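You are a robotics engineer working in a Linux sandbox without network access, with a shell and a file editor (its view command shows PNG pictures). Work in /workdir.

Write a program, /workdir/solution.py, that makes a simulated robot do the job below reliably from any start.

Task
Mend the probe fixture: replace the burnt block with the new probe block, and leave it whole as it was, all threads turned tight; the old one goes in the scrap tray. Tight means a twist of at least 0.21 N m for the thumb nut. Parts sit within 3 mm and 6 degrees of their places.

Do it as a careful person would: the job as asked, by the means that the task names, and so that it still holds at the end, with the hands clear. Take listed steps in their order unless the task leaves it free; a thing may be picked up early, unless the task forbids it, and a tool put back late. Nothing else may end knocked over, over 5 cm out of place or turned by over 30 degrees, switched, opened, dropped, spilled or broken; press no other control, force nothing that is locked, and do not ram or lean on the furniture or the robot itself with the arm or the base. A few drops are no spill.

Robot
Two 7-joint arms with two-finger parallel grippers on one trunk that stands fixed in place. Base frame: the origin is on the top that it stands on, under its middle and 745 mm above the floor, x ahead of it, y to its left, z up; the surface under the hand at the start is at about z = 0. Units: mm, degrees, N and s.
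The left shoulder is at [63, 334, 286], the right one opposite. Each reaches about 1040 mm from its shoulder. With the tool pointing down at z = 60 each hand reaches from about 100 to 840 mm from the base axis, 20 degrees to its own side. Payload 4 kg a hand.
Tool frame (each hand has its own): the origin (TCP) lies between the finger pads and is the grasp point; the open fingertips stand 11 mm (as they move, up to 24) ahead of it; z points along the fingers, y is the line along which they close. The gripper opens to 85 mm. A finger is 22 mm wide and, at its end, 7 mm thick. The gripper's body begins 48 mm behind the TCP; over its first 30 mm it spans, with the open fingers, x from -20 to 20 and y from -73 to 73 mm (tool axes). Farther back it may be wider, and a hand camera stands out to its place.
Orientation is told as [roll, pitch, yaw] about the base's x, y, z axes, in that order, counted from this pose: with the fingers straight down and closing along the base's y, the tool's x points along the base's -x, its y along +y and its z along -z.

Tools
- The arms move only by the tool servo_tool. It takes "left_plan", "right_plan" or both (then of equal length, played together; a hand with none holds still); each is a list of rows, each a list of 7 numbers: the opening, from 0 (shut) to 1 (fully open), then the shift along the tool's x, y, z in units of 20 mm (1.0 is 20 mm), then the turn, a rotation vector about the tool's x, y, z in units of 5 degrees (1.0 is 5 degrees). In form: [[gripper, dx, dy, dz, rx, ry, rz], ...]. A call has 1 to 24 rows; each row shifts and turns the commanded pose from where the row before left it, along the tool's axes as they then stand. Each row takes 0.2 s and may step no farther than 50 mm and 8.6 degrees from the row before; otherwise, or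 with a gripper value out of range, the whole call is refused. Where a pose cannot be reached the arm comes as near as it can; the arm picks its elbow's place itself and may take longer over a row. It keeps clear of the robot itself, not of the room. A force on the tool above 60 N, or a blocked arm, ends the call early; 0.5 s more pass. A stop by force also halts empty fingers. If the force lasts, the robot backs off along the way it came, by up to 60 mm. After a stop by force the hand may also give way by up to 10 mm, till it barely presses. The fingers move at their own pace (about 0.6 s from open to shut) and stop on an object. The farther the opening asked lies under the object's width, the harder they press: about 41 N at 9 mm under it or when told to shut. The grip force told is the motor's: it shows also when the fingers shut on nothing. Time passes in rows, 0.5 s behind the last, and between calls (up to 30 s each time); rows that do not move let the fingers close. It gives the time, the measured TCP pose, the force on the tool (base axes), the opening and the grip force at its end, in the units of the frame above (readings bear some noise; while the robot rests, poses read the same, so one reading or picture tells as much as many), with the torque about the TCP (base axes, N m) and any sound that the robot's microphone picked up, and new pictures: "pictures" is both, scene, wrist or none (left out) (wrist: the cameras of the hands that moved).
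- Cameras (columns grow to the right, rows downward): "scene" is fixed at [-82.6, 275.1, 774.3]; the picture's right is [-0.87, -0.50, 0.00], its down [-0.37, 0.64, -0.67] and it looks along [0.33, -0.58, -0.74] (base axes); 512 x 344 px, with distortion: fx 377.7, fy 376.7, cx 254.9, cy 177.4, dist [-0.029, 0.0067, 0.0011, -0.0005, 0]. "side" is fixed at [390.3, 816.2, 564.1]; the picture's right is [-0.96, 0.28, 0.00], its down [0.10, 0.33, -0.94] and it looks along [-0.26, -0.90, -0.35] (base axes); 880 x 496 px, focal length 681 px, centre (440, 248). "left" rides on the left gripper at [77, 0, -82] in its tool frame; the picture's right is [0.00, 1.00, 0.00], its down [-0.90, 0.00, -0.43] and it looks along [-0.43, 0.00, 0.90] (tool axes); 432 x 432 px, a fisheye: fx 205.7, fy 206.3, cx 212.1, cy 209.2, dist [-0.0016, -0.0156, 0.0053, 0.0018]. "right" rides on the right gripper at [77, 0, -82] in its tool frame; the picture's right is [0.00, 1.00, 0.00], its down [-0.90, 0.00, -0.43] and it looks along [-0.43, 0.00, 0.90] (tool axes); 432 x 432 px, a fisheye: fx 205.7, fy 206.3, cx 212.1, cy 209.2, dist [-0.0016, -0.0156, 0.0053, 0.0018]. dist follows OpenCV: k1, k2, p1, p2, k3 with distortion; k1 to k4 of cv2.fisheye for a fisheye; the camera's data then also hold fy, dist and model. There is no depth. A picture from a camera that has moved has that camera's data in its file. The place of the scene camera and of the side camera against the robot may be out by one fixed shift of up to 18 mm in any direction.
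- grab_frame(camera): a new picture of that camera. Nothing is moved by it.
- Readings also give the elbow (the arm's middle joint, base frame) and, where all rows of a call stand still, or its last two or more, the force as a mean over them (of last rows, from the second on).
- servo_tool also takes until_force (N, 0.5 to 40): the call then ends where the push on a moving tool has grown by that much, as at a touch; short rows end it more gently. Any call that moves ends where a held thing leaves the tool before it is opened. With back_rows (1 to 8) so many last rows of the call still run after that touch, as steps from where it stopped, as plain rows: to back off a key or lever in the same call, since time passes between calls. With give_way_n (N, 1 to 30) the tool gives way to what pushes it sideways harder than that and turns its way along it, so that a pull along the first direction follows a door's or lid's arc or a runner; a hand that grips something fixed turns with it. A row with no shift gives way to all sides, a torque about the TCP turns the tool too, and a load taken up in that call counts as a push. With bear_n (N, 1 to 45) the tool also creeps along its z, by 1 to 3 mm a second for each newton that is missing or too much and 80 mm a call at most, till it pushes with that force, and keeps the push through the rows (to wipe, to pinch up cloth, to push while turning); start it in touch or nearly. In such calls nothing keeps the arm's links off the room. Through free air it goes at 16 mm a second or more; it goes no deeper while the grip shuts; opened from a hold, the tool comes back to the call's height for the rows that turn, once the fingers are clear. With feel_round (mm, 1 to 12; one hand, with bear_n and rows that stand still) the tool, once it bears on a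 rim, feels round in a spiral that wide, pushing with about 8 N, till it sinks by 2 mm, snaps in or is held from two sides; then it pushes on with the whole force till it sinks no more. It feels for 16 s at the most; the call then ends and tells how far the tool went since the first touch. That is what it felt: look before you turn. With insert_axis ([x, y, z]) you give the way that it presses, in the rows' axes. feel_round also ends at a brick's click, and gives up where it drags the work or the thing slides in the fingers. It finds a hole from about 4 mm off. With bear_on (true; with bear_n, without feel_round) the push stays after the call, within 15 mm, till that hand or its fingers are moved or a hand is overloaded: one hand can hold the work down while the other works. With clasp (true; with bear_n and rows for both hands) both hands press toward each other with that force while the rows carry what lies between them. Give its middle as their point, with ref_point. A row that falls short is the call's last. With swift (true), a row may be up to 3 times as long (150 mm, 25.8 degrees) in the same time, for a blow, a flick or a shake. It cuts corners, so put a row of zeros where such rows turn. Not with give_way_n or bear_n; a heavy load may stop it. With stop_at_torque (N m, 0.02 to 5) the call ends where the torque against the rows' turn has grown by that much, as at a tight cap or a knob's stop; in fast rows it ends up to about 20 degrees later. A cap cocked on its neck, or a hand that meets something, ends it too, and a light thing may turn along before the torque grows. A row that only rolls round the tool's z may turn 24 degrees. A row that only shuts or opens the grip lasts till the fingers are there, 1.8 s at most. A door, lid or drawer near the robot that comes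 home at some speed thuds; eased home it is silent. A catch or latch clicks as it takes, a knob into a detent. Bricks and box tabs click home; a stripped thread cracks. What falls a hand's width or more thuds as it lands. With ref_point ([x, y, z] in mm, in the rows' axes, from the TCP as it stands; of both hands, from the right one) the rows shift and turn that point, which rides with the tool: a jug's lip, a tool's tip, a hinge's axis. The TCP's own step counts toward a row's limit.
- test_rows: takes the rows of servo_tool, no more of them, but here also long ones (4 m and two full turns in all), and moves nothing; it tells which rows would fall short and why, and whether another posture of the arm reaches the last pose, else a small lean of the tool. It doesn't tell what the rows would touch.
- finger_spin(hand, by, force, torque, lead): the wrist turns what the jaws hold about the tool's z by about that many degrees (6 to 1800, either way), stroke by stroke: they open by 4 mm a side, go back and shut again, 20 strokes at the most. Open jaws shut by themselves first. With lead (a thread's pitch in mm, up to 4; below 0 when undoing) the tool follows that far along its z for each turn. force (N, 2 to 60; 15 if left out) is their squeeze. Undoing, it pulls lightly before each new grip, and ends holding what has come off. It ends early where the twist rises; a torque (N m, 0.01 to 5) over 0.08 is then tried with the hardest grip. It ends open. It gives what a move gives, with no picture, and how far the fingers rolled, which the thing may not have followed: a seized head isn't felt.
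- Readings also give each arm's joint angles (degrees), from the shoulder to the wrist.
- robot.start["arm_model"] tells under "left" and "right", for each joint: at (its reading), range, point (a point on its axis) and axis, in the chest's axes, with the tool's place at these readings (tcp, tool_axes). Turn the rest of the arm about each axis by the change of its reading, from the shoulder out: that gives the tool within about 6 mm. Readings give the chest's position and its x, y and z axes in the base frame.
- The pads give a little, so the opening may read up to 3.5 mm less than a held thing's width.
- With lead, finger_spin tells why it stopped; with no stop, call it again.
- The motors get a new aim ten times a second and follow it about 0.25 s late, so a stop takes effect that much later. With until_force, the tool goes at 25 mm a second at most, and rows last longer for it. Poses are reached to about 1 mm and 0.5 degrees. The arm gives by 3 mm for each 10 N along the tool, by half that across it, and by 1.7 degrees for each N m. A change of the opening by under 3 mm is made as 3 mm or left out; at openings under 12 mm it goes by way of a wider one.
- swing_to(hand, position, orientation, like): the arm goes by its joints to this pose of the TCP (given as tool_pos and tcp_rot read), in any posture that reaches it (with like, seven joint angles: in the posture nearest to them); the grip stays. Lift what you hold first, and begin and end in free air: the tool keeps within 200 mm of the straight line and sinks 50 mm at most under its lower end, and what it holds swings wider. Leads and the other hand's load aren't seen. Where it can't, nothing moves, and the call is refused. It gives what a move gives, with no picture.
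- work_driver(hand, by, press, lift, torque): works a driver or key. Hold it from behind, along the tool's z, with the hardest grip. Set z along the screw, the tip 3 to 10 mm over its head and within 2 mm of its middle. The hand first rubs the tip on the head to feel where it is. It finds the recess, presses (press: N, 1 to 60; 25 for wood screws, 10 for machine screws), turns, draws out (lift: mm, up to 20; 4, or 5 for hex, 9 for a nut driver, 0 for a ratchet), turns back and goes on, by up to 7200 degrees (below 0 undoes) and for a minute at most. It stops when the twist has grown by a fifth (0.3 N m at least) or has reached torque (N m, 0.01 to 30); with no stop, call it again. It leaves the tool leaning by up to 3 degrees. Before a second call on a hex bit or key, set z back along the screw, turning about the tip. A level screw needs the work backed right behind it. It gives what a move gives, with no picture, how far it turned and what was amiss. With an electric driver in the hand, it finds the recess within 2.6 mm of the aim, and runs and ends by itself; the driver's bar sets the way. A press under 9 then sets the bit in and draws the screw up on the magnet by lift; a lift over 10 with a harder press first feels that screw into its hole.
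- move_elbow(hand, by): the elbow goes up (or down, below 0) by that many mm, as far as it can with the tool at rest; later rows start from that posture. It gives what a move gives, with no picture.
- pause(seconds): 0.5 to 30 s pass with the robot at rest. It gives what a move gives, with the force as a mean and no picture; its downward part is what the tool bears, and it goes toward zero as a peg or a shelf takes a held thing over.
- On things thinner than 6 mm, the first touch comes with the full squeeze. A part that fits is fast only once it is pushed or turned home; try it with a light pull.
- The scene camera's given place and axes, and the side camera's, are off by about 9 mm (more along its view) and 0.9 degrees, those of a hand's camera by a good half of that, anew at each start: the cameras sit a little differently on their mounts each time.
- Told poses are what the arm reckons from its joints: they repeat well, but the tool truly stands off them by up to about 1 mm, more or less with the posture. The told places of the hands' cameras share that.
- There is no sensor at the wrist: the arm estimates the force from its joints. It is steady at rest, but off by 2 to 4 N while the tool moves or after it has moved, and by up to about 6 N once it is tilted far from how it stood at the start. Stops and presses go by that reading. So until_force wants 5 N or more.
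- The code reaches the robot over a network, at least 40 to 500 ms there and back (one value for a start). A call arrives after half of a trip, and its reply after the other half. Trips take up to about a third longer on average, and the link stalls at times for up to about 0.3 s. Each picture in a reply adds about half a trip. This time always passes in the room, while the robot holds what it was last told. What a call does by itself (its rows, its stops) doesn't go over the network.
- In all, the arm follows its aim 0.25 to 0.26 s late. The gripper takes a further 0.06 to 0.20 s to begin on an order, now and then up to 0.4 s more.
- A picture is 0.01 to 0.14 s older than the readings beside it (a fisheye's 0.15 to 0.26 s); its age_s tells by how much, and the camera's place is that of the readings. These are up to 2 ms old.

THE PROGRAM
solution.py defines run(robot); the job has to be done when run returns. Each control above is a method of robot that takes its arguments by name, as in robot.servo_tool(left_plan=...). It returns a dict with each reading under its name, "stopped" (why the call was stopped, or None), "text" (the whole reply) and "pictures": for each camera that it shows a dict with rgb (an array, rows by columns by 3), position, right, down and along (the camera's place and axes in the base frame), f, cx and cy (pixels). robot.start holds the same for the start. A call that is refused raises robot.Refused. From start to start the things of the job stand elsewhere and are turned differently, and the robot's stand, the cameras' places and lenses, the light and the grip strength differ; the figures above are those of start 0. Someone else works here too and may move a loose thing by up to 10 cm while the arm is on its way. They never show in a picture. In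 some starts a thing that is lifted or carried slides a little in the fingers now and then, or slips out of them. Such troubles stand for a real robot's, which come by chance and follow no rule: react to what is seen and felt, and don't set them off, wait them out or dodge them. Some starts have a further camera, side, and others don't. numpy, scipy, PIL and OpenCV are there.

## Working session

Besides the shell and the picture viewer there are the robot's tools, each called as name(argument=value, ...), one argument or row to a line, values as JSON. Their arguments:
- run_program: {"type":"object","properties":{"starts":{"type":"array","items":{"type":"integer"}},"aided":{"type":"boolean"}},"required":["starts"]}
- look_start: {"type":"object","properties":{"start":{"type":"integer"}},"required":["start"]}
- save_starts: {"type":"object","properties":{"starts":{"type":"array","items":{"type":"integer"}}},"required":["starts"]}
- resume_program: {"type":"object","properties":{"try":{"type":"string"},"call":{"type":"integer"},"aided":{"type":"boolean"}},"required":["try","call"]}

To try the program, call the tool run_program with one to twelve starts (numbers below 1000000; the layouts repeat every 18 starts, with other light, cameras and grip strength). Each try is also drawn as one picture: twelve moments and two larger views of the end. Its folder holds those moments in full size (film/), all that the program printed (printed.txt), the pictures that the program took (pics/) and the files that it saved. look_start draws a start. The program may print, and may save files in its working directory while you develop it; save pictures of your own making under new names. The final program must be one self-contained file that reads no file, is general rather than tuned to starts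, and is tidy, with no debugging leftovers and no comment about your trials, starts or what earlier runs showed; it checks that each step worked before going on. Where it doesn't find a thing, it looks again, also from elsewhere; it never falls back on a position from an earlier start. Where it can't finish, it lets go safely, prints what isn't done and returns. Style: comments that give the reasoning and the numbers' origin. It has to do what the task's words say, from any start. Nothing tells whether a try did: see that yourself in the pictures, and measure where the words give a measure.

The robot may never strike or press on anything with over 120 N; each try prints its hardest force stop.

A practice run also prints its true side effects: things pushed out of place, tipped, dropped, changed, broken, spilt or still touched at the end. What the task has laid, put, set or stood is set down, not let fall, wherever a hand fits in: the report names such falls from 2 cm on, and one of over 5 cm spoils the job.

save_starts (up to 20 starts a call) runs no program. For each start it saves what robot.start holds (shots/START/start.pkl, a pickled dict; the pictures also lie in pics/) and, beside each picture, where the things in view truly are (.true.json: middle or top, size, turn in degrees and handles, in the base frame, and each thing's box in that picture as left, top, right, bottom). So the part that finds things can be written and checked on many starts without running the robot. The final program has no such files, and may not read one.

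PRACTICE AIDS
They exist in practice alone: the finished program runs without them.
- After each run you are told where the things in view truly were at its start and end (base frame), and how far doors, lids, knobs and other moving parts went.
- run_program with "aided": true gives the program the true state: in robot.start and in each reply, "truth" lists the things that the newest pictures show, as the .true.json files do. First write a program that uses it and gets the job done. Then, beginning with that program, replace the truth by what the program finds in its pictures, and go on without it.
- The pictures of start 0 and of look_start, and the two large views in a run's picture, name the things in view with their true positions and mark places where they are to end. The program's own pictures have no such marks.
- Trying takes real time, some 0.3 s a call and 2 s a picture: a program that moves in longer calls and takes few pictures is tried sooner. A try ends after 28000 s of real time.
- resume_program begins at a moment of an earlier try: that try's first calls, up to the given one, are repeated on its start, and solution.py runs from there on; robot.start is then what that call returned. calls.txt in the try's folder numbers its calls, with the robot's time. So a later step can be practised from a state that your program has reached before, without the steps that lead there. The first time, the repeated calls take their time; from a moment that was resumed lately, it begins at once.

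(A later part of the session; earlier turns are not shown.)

```bash
cd /workdir; ls; cat p1_geom.py; cat kin.py
```

```text
__pycache__
cl.sh
devlib.py
kin.py
mont.py
p1_geom.py
pics
runs
shots
solution.py
start0
tabl.py
import cv2
import numpy as np
from scipy import ndimage
from scipy.spatial.transform import Rotation

DOWN = np.diag([-1.0, 1.0, -1.0])  # the tool's axes at roll = pitch = yaw = 0
UP = np.array([0.0, 0.0, 1.0])


def turn(vector):
    """Rotation matrix of a rotation vector given in degrees."""
    return Rotation.from_rotvec(vector, degrees=True).as_matrix()


def turn_of(matrix):
    return Rotation.from_matrix(matrix).as_rotvec(degrees=True)


def wrap(angle, period=360.0):
    return (angle + period / 2) % period - period / 2


class Pose:
    """A frame: p is its origin, the columns of R are its axes."""

    def __init__(self, p, R=np.eye(3)):
        self.p, self.R = np.array(p, float), np.array(R, float)

    @staticmethod
    def flat(x, y, z, yaw):
        return Pose([x, y, z], turn([0, 0, yaw]))

    def __matmul__(self, other):
        return Pose(self.p + self.R @ other.p, self.R @ other.R)

    def __call__(self, points):
        return np.asarray(points, float) @ self.R.T + self.p

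    def __repr__(self):
        return "(%.1f, %.1f, %.1f; yaw %.1f, tilt %.1f)" % (*self.p, self.yaw, self.tilt)

    def inverse(self):
        return Pose(-self.R.T @ self.p, self.R.T)

    def moved(self, shift):
        return Pose(self.p + shift, self.R)

    def at_height(self, z):
        return Pose([self.p[0], self.p[1], z], self.R)

    def spun(self, angle):
        """Turned about the vertical through its origin."""
        return Pose(self.p, turn([0, 0, angle]) @ self.R)

    @property
    def yaw(self):
        return float(np.degrees(np.arctan2(self.R[1, 0], self.R[0, 0])))

    @property
    def tilt(self):
        return float(np.degrees(np.arccos(min(1.0, abs(self.R[2, 2])))))


def hand_down(x, y, z, yaw):
    """Tool pose with the fingers straight down; yaw is the direction in which the camera stands out."""
    return Pose([x, y, z], turn([0, 0, yaw + 180]) @ DOWN)
import numpy as np, cv2
from scipy.spatial.transform import Rotation as Rot
from devlib import rpy2R,R2rpy
def rot(a,t):
    K=np.array([[0,-a[2],a[1]],[a[2],0,-a[0]],[-a[1],a[0],0]])
    return np.eye(3)+np.sin(t)*K+(1-np.cos(t))*K@K
class Arm:
    def __init__(s,start,h):
        m=start['arm_model'][h]; c=np.array(start['chest position']); 
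        s.at=np.array(m['at']); s.lim=np.array(m['range']); s.P=np.array(m['point'])+c
        s.A=np.array(m['axis']); s.A/=np.linalg.norm(s.A,axis=1)[:,None]
        s.tcp=np.array(m['tcp'])+c; s.R=np.array(m['tool_axes']).T
    def fk(s,q):
        R=np.eye(3); t=np.zeros(3); P=[];A=[];Rs=[]
        for i in range(7):
            P.append(R@s.P[i]+t); A.append(R@s.A[i])
            Ri=rot(s.A[i],np.radians(q[i]-s.at[i])); t=t+R@(s.P[i]-Ri@s.P[i]); R=R@Ri
        return R@s.tcp+t,R@s.R,np.array(P),np.array(A)
    def ik(s,p,R,q,fix=None,n=100):
        q=np.array(q,float)
        for _ in range(n):
            t,Rt,P,A=s.fk(q)
            e=np.r_[p-t,300*Rot.from_matrix(R@Rt.T).as_rotvec()]
            if np.linalg.norm(e)<.05: return q
            J=np.r_[np.cross(A,t-P).T,300*A.T]
            if fix is not None: J[:,fix]=0
            dq=np.degrees(J.T@np.linalg.solve(J@J.T+100*np.eye(6),e))
            q=np.clip(q+dq*min(1,20/np.abs(dq).max()),s.lim[:,0],s.lim[:,1])
        return None
def project(c,X):
    X=np.asarray(X,float); M=np.array([c['right'],c['down'],c['along']]); Y=(X-c['position'])@M.T
    x,y,z=Y[...,0],Y[...,1],Y[...,2]; fy=c.get('fy',c['f'])
    if c.get('model')=='fisheye':
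        r=np.hypot(x,y)+1e-9; th=np.arctan2(r,z); k=c['dist']; t2=th*th
        d=th*(1+t2*(k[0]+t2*(k[1]+t2*(k[2]+t2*k[3]))))/r
        return np.stack([c['cx']+c['f']*x*d,c['cy']+fy*y*d],-1)
    x=x/z;y=y/z
    if 'dist' in c:
        k1,k2,p1,p2,k3=c['dist']; r2=x*x+y*y; g=1+r2*(k1+r2*(k2+r2*k3))
        x,y=x*g+2*p1*x*y+p2*(r2+2*x*x),y*g+p1*(r2+2*y*y)+2*p2*x*y
    return np.stack([c['cx']+c['f']*x,c['cy']+fy*y],-1)
def ortho(c,z,x0,x1,y0,y1,res):
    # rows: x decreasing downward ; columns: y decreasing to the right
    xs=np.arange(x1,x0,-res); ys=np.arange(y1,y0,-res)
    X,Y=np.meshgrid(xs,ys,indexing='ij'); uv=project(c,np.stack([X,Y,X*0+z],-1)).astype(np.float32)
    return cv2.remap(c['rgb'],uv[...,0],uv[...,1],cv2.INTER_CUBIC)
def loadpic(path):
    import json
    from PIL import Image
    c=json.load(open(path.replace('.png','.json'))); c['rgb']=np.array(Image.open(path).convert('RGB'))
    for k in('position','right','down','along'): c[k]=np.array(c[k])
    return c
```

```bash
cd /workdir; cat devlib.py; cat solution.py; cat mont.py; cat tabl.py; ls runs/012_start0/pics runs/012_start9/pics
```

```text
import numpy as np, pickle, time
from scipy.spatial.transform import Rotation as Rot
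R0=np.diag([-1.,1.,-1.])
def rpy2R(r): return Rot.from_euler('xyz',r,degrees=True).as_matrix()@R0
def R2rpy(R): return Rot.from_matrix(R@R0).as_euler('xyz',degrees=True)
class Dev:
    def __init__(s,robot):
        s.r=robot; s.last=robot.start; s.grip={'left':1.,'right':1.}; s.n=0
    def pose(s,h): return np.array(s.last[h+'_tool_pos'],float), rpy2R(s.last[h+'_tcp_rot'])
    def rows(s,h,p1,R1,step=40,ang=7,g=None,start=None):
        p,R=start or s.pose(h); g=s.grip[h] if g is None else g
        p1=np.array(p1,float)
        rv=Rot.from_matrix(R.T@R1).as_rotvec()
        n=max(1,int(np.ceil(max(np.linalg.norm(p1-p)/step,np.degrees(np.linalg.norm(rv))/ang))))
        out=[]; Rc=R
        for i in range(n):
            d=Rc.T@((p1-p)/n)
            out.append([g,*(d/20),*(np.degrees(rv/n)/5)])
            Rc=Rc@Rot.from_rotvec(rv/n).as_matrix()
        return [[float(x) for x in r] for r in out]
    def show(s,h,tag=''):
        l=s.last
        print(tag,h,'t',l['time'],l[h+'_tool_pos'],l[h+'_tcp_rot'],'F',l[h+'_wrist_force'],'T',l[h+'_ft_torque'],'w',l[h+'_grip_width'],l[h+'_grasp_force'],'q',l[h+'_joint angles'],'el',l[h+'_elbow'],'stop',l['stopped'])
    def go(s,h,p1,rpy=None,g=None,step=40,ang=7,**kw):
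        R1=s.pose(h)[1] if rpy is None else (rpy2R(rpy) if np.ndim(rpy)==1 else rpy)
        if g is not None: s.grip[h]=g
        rows=s.rows(h,p1,R1,step,ang)
        for i in range(0,len(rows),24):
            s.last=s.r.servo_tool(**{h+'_plan':rows[i:i+24]},**kw)
            if s.last['stopped']: break
        s.show(h,'go')
        return s.last
    def setgrip(s,h,g,n=4):
        s.grip[h]=g
        s.last=s.r.servo_tool(**{h+'_plan':[[g,0,0,0,0,0,0]]*n}); s.show(h,'grip'); return s.last
    def pic(s,c,name=None):
        r=s.r.grab_frame(camera=c); p=r['pictures'][c]
        name=name or f'p{s.n:03d}'; s.n+=1
        pickle.dump((p,{k:v for k,v in s.last.items() if k!='pictures'}),open(name+'.pkl','wb'))
        return p
def brief(r): return {k:v for k,v in r.items() if not k.startswith(('left_','right_','text','chest','truth','pictures'))}
def tr(r,*names):
    return [(t['name'],t['centre'],t['yaw'],t['tilt']) for t in r.get('truth',[]) if 'centre' in t and any(n in t['name'] for n in names)]
def roll(g,deg,dz=0):
    n=int(np.ceil(abs(deg)/23.5)); return [[g,0,0,dz/n/20,0,0,deg/n/5]]*n
def Z(g,n=1): return [[g,0,0,0,0,0,0]]*n
import sys; sys.path.insert(0,'/workdir')
from devlib import *
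from kin import *
from scipy.optimize import least_squares
def run(robot):
    d=Dev(robot); t0=time.time()
    T={t['name']:t for t in robot.start['truth'] if 'centre' in t}
    fx,fy,_=T['guide plate']['centre']; b=T['probe block']['centre']
    h,o=('left','right') if fy<0 else ('right','left'); s=1 if h=='left' else -1
    for a in(h,o): d.go(a,d.pose(a)[0]*[1,1,0]+[0,0,400])
    d.go(o,[330,-s*500 if abs(fy)>150 else -s*330,400]); d.pic(o)
    a=Arm(robot.start,o); q4=[0,-18,70,100]; q7=-120 if d.last[o+'_joint angles'][6]<0 else 120
    r=least_squares(lambda w:a.fk(np.r_[q4,w,q7])[1][:2,2],[0,60]); q=np.r_[q4,r.x,q7]
    t,R,P,A=a.fk(q)
    d.last=robot.swing_to(hand=o,position=list(t),orientation=list(R2rpy(R)),like=list(q)); d.show(o,'park')
    d.go(h,[330,fy+s*60,380],[0,0,s*20]); d.pic(h)
    d.go(h,[200,fy+s*160,300],[0,0,s*100]); d.pic(h)
    d.go(h,[190,fy+s*100,300],[0,0,180]); d.pic(h)
    d.go(h,[fx-20,fy+s*20,150],[0,0,180]); d.pic(h)
    d.go(h,[fx,fy-s*40,140],[0,0,s*240]); d.pic(h)
    d.go(h,[fx,fy,150],[0,0,180])
    d.go(h,[fx,fy+s*50,110],[0,0,s*90]); d.pic(h)
    d.go(h,[fx+70,fy+s*90,170],[0,0,s*10]); d.pic(h)
    d.go(h,[max(b[0],170),np.clip(b[1],-300,60 if h=='left' else 300),170],[0,0,s*100]); d.pic(h)
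    print(time.time()-t0)
import sys
from PIL import Image, ImageDraw
out=sys.argv[1]; cols=int(sys.argv[2]); sc=float(sys.argv[3]); fs=sys.argv[4:]
ims=[Image.open(f).convert('RGB') for f in fs]
ims=[i.resize((int(i.width*sc),int(i.height*sc)),Image.LANCZOS) for i in ims]
w=max(i.width for i in ims); h=max(i.height for i in ims)
W=Image.new('RGB',(w*cols,h*((len(ims)+cols-1)//cols)))
for k,i in enumerate(ims):
    W.paste(i,(w*(k%cols),h*(k//cols))); ImageDraw.Draw(W).text((w*(k%cols)+2,h*(k//cols)+2),'/'.join(fs[k].split('/')[-3:]).replace('/pics',''),fill=(255,0,255))
W.save(out)
import json,glob,pickle,sys
def truth(s):
    d={}
    for f in glob.glob(f'shots/{s}/pics/*.true.json'):
        j=json.load(open(f))['things']
        for t in j:
            if 'centre' in t: d[(t['name'],tuple(t['centre']))]=t
    return d
if __name__=='__main__':
  for s in map(int,sys.argv[1:]):
    d=truth(s); st=pickle.load(open(f'shots/{s}/start.pkl','rb'))
    print(s, 'L',st['left_tool_pos'],st['left_tcp_rot'],'R',st['right_tool_pos'],st['right_tcp_rot'],'scene',st['pictures']['scene']['position'],st['pictures']['scene']['along'], list(st['pictures']), st['chest position'])
    print('    ',' | '.join(f"{k[0]} {[int(x) for x in k[1]]} {int(t['yaw'])}" for k,t in sorted(d.items()) if k[0] not in('guide plate',)))
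runs/012_start0/pics:
000_left.json
000_left.png
000_right.json
000_right.png
000_scene.json
000_scene.png
000_side.json
000_side.png
004_right.json
004_right.png
008_left.json
008_left.png
011_left.json
011_left.png
013_left.json
013_left.png
015_left.json
015_left.png
018_left.json
018_left.png
022_left.json
022_left.png
024_left.json
024_left.png
027_left.json
027_left.png

runs/012_start9/pics:
000_left.json
000_left.png
000_right.json
000_right.png
000_scene.json
000_scene.png
000_side.json
000_side.png
004_right.json
004_right.png
009_left.json
009_left.png
011_left.json
011_left.png
014_left.json
014_left.png
016_left.json
016_left.png
019_left.json
019_left.png
023_left.json
023_left.png
025_left.json
025_left.png
028_left.json
028_left.png
```

```bash
cd /workdir; python mont.py /tmp/m.png 4 1 runs/012_start0/pics/{004_right,008_left,011_left,013_left,015_left,018_left,022_left,024_left,027_left}.png start0/pics/000_{left,right}.png; python tabl.py $(seq 0 17)
```

```text
0 L [459.0, -24.0, 371.4] [0.0, 0.0, 0.0] R [424.9, -469.1, 302.4] [0.0, 0.0, 0.0] scene [-82.6 275.1 774.3] [ 0.3328 -0.5839 -0.7405] ['scene', 'right', 'left', 'side'] [0.1, -0.1, 285.8]
     burnt block [177, -265, 39] -90 | leaflet [453, -293, 133] -104 | probe block [124, -62, 15] -50 | scrap tray [133, -581, 20] -98 | small pin carton [537, -765, 50] -89 | small probe carton [547, 155, 50] -86 | thumb nut [177, -327, 58] -90 | thumb nut [177, -203, 58] -90
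1 L [451.7, -86.9, 294.1] [0.0, 0.0, 0.0] R [428.9, -457.9, 344.2] [-0.1, -0.1, 0.1] scene [ 493.4 -747.8  844.3] [-0.4482  0.3657 -0.8157] ['scene', 'right', 'left', 'side'] [0.0, -0.0, 285.9]
     burnt block [177, -265, 39] -90 | leaflet [371, -310, 133] -81 | probe block [152, 46, 15] 51 | small pin carton [537, -765, 50] -89 | small probe carton [547, 155, 50] -86 | thumb nut [177, -327, 58] -90 | thumb nut [177, -203, 58] -90
2 L [458.0, -38.4, 371.5] [0.0, 0.0, 0.0] R [432.9, -462.1, 263.0] [0.0, 0.0, 0.0] scene [-45.9 293.6 894. ] [ 0.2294 -0.4716 -0.8514] ['scene', 'right', 'left', 'side'] [0.1, -0.0, 285.9]
     burnt block [177, -165, 39] -90 | leaflet [470, -124, 133] -94 | probe block [154, 152, 15] -4 | scrap tray [226, -447, 20] -59 | small pin carton [537, -665, 50] -89 | small probe carton [547, 255, 50] -86 | thumb nut [177, -227, 58] -90 | thumb nut [177, -103, 58] -90
3 L [455.2, -64.2, 371.6] [0.0, 0.0, 0.0] R [423.1, -491.4, 352.7] [-0.1, 0.2, 0.1] scene [-48.  198.7 836.1] [ 0.2956 -0.5432 -0.7858] ['scene', 'right', 'left', 'side'] [0.1, 0.1, 285.9]
     burnt block [177, -265, 39] -90 | leaflet [404, -191, 133] -109 | probe block [94, -112, 15] 10 | small pin carton [537, -765, 50] -89 | small probe carton [547, 155, 50] -86 | thumb nut [177, -327, 58] -90 | thumb nut [177, -203, 58] -90
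4 L [434.5, 497.8, 343.3] [-0.1, 0.0, 0.0] R [375.6, 19.3, 319.2] [-0.1, 0.0, -0.1] scene [-265.3 -327.4  845.2] [ 0.4593  0.5242 -0.7171] ['scene', 'right', 'left', 'side'] [0.0, -0.1, 285.9]
     burnt block [177, 135, 39] -90 | leaflet [467, 78, 133] -102 | probe block [250, 361, 15] -3 | scrap tray [118, -132, 20] -93 | small probe carton [547, 555, 50] -86 | thumb nut [177, 73, 58] -90 | thumb nut [177, 197, 58] -90
5 L [534.7, -94.0, 275.0] [0.0, 0.0, 0.0] R [387.4, -560.4, 372.0] [-0.1, -0.1, -0.2] scene [-515.3  699.1 1168.4] [ 0.4498 -0.6301 -0.6329] ['scene', 'right', 'left', 'side'] [0.1, 0.1, 285.9]
     burnt block [177, -265, 39] -90 | leaflet [366, -341, 133] -85 | probe block [161, -26, 15] -169 | scrap tray [162, -571, 20] -89 | small pin carton [537, -765, 50] -89 | small probe carton [547, 155, 50] -86 | thumb nut [177, -327, 58] -90 | thumb nut [177, -203, 58] -90
6 L [457.2, -44.1, 371.8] [0.0, 0.0, 0.0] R [415.6, -627.1, 269.9] [0.0, 0.0, 0.0] scene [-334.1  465.9  963.2] [ 0.4219 -0.6193 -0.6621] ['scene', 'right', 'left', 'side'] [0.0, -0.2, 286.0]
     burnt block [177, -265, 39] -90 | leaflet [458, -246, 133] -88 | probe block [195, -42, 15] 168 | scrap tray [124, -571, 20] -89 | small pin carton [537, -765, 50] -89 | small probe carton [547, 155, 50] -86 | thumb nut [177, -327, 58] -90 | thumb nut [177, -203, 58] -90
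7 L [454.4, -71.3, 371.9] [0.0, 0.0, 0.0] R [470.9, -596.1, 292.2] [0.0, 0.1, 0.0] scene [-188.5  323.2  642.3] [ 0.4389 -0.6958 -0.5686] ['scene', 'right', 'left', 'side'] [-0.1, 0.3, 285.7]
     burnt block [177, -265, 39] -90 | leaflet [386, -303, 133] -94 | probe block [61, -188, 15] 51 | scrap tray [152, -532, 20] -67 | small pin carton [537, -765, 50] -89 | small probe carton [547, 155, 50] -86 | thumb nut [177, -327, 58] -90 | thumb nut [177, -203, 58] -90
8 L [452.7, -79.1, 340.3] [0.0, 0.0, 0.0] R [475.9, -581.3, 269.5] [0.0, -0.1, 0.0] scene [-444.4  535.9 1035.9] [ 0.4527 -0.5531 -0.6994] ['scene', 'right', 'left', 'side'] [-0.1, -0.0, 285.8]
     burnt block [177, -65, 39] -90 | leaflet [372, 10, 133] -73 | probe block [46, 114, 15] -166 | scrap tray [197, -371, 20] -95 | small pin carton [537, -565, 50] -89 | thumb nut [177, -127, 58] -90 | thumb nut [177, -3, 58] -90
9 L [542.2, 33.9, 309.1] [-0.1, 0.0, 0.0] R [441.7, -391.3, 314.5] [-0.1, -0.1, 0.1] scene [-490.6 1121.1 1085.6] [ 0.4241 -0.7038 -0.5699] ['scene', 'right', 'left', 'side'] [0.1, -0.2, 285.8]
     burnt block [127, -15, 39] -90 | leaflet [346, 55, 133] -103 | probe block [73, 166, 15] 47 | scrap tray [212, -315, 20] -103 | small pin carton [487, -515, 50] -89 | thumb nut [127, -77, 58] -90 | thumb nut [127, 47, 58] -90
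10 L [460.2, -4.4, 372.4] [-0.1, -0.1, 0.0] R [444.9, -516.5, 299.0] [0.0, 0.1, -0.1] scene [-29.3 250.6 819.3] [ 0.3054 -0.5655 -0.7661] ['scene', 'right', 'left', 'side'] [0.2, -0.0, 285.8]
     burnt block [177, -265, 39] -90 | leaflet [426, -348, 133] -107 | probe block [154, -67, 15] 30 | scrap tray [151, -542, 20] -122 | small pin carton [537, -765, 50] -89 | small probe carton [547, 155, 50] -86 | thumb nut [177, -327, 58] -90 | thumb nut [177, -203, 58] -90
11 L [409.7, 570.2, 311.7] [0.0, 0.1, -0.1] R [375.9, 12.0, 337.7] [0.0, 0.0, 0.0] scene [143.4 934.5 670.1] [ 0.1205 -0.8347 -0.5373] ['scene', 'right', 'left', 'side'] [-0.1, 0.1, 285.9]
     burnt block [177, 135, 39] -90 | leaflet [460, 163, 133] -85 | long red sleeve [129, 729, 20] -90 | long red sleeve [129, 761, 20] -90 | long red sleeve [165, 729, 20] -90 | long red sleeve [165, 761, 20] -90 | probe block [289, 281, 15] -77 | scrap tray [212, -124, 20] -54 | small probe carton [547, 555, 50] -86 | thumb nut [177, 73, 58] -90 | thumb nut [177, 197, 58] -90
12 L [541.7, -45.5, 289.1] [0.0, 0.0, -0.1] R [409.6, -598.1, 345.9] [0.0, 0.0, 0.0] scene [100.1 278.1 776.1] [ 0.1203 -0.6777 -0.7254] ['scene', 'right', 'left', 'side'] [0.0, -0.0, 285.8]
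     burnt block [177, -265, 39] -90 | leaflet [468, -223, 133] -108 | probe block [181, -94, 15] -47 | scrap tray [154, -584, 20] -105 | small pin carton [537, -765, 50] -89 | small probe carton [547, 155, 50] -86 | thumb nut [177, -327, 58] -90 | thumb nut [177, -203, 58] -90
13 L [543.0, -25.7, 302.2] [0.0, 0.1, 0.0] R [389.5, -537.8, 301.2] [0.0, 0.1, 0.0] scene [-18.  302.5 861. ] [ 0.1454 -0.5648 -0.8123] ['scene', 'right', 'left', 'side'] [-0.0, -0.0, 285.9]
     burnt block [177, -265, 39] -90 | leaflet [464, -203, 133] -92 | probe block [107, 60, 15] -96 | scrap tray [105, -561, 20] -105 | small pin carton [537, -765, 50] -89 | small probe carton [547, 155, 50] -86 | thumb nut [177, -327, 58] -90 | thumb nut [177, -203, 58] -90
14 L [389.7, 547.9, 363.3] [0.0, 0.0, 0.0] R [376.0, 14.6, 266.0] [0.0, 0.0, 0.0] scene [-158.4 -346.9  933.1] [ 0.327  0.535 -0.779] ['scene', 'right', 'left', 'side'] [0.1, -0.0, 285.8]
     burnt block [177, 135, 39] -90 | leaflet [466, 73, 133] -81 | long red sleeve [165, 729, 20] -90 | probe block [53, 207, 15] 138 | scrap tray [149, -130, 20] -87 | small probe carton [547, 555, 50] -86 | thumb nut [177, 73, 58] -90 | thumb nut [177, 197, 58] -90
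15 L [413.3, 471.7, 329.8] [0.1, 0.0, 0.0] R [374.2, 40.7, 347.1] [0.0, 0.0, 0.0] scene [157.9 883.8 606.1] [ 0.0869 -0.8188 -0.5674] ['scene', 'right', 'left', 'side'] [0.3, -0.2, 285.7]
     burnt block [177, 135, 39] -90 | leaflet [470, 173, 133] -84 | probe block [225, 391, 15] -62 | scrap tray [182, -114, 20] -68 | small probe carton [547, 555, 50] -86 | thumb nut [177, 73, 58] -90 | thumb nut [177, 197, 58] -90
16 L [536.9, -83.4, 287.1] [0.0, 0.0, 0.1] R [421.8, -644.2, 268.0] [0.0, 0.0, 0.0] scene [128.2 346.1 718.3] [-0.0097 -0.7247 -0.689 ] ['scene', 'right', 'left', 'side'] [-0.1, 0.1, 285.8]
     burnt block [177, -265, 39] -90 | leaflet [360, -364, 133] -85 | probe block [122, -80, 15] 56 | scrap tray [83, -564, 20] -85 | small pin carton [537, -765, 50] -89 | small probe carton [547, 155, 50] -86 | thumb nut [177, -327, 58] -90 | thumb nut [177, -203, 58] -90
17 L [540.8, -50.4, 290.9] [0.0, 0.1, 0.0] R [455.6, -607.4, 300.4] [0.0, 0.0, 0.0] scene [-292.5   69.2  812.5] [ 0.5026 -0.4491 -0.7387] ['scene', 'right', 'left', 'side'] [0.2, 0.1, 285.8]
     burnt block [177, -265, 39] -90 | leaflet [418, -399, 133] -82 | probe block [309, -54, 15] -150 | small pin carton [537, -765, 50] -89 | small probe carton [547, 155, 50] -86 | thumb nut [177, -327, 58] -90 | thumb nut [177, -203, 58] -90
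```

View /tmp/m.png

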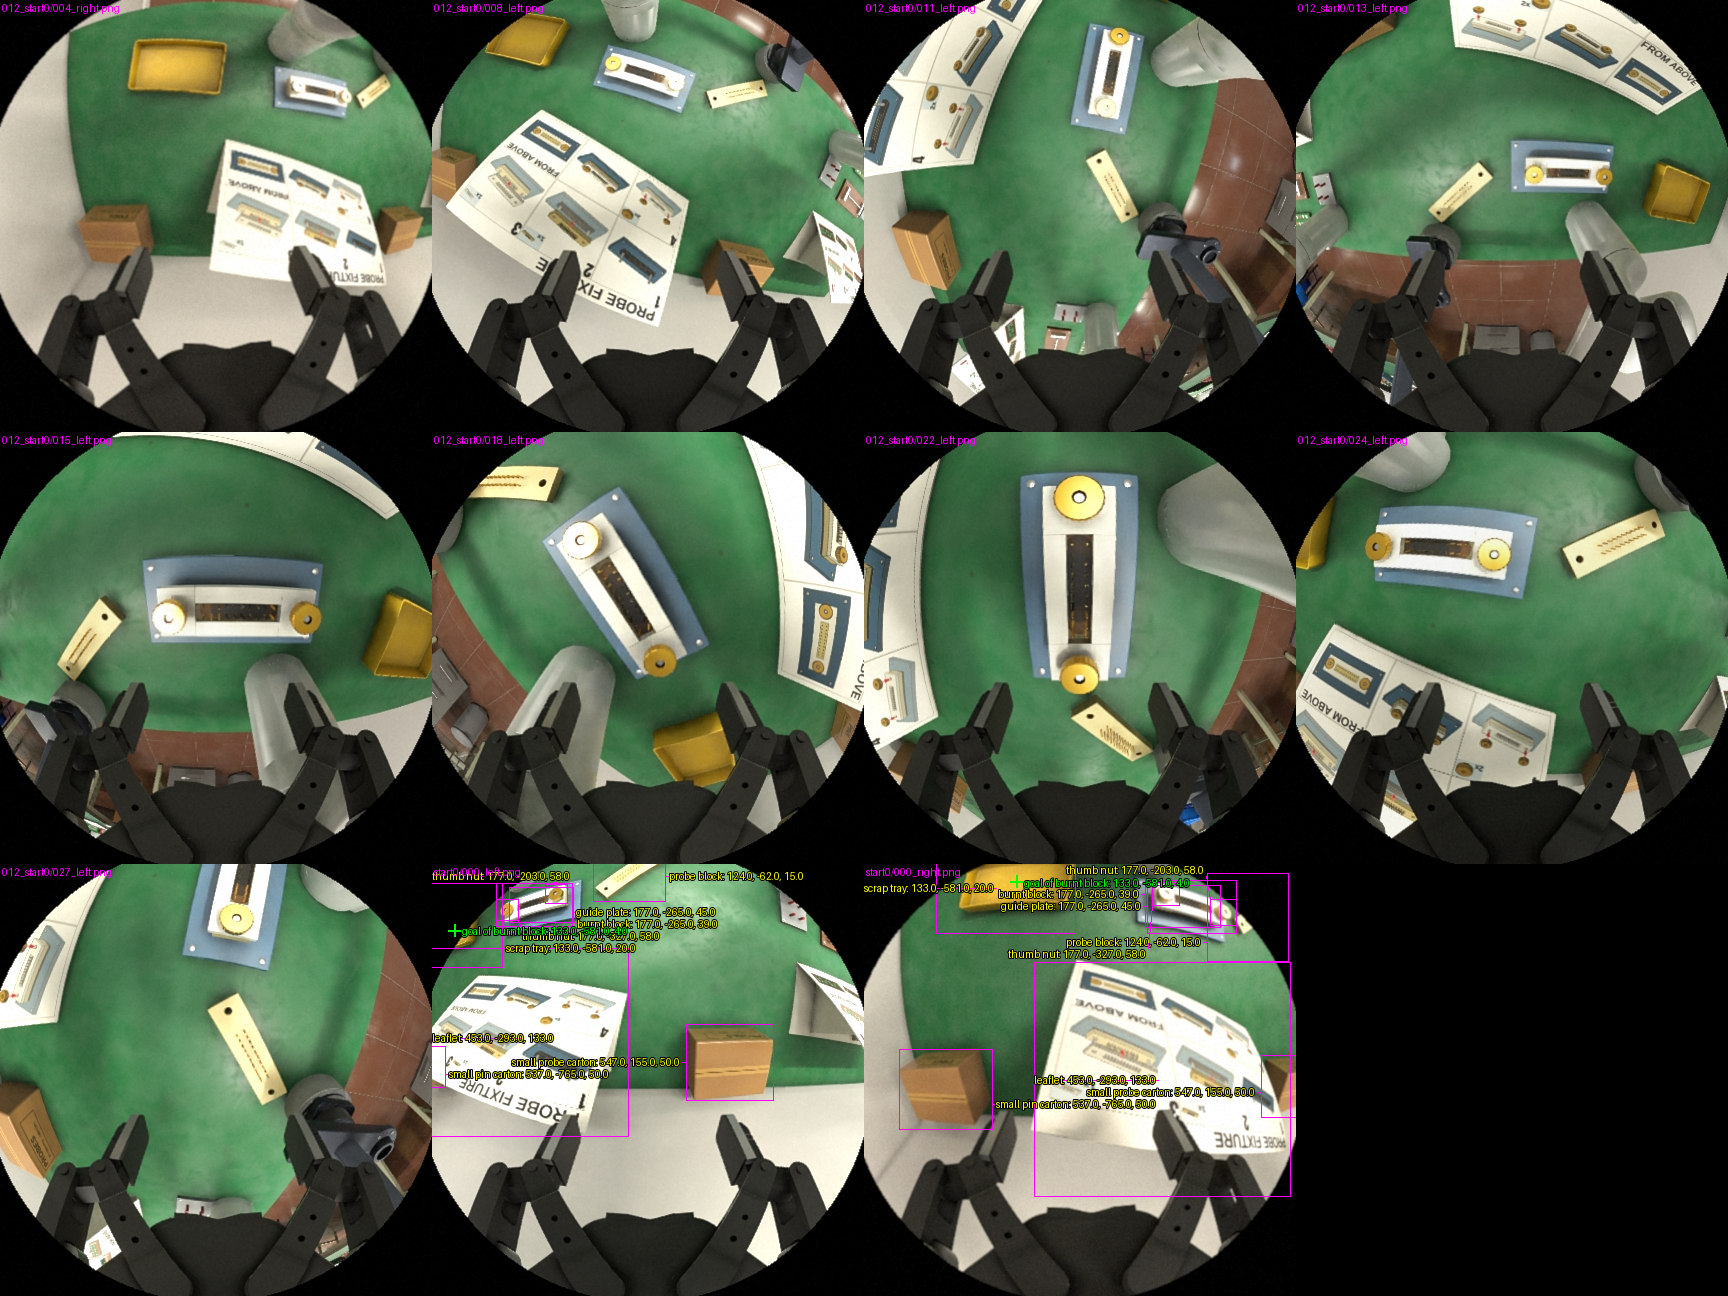

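```bash
cd /workdir; A=""; B=""; for s in 1 2 3 4 5 6 7 8 9 11 14; do fs=($(ls runs/012_start$s/pics/*.png | grep -v 000_)); A="$A ${fs[3]}"; B="$B ${fs[4]}"; done; python mont.py /tmp/m.png 4 1 $A; python mont.py /tmp/m2.png 4 1 $B
```

```text
(no output)
```

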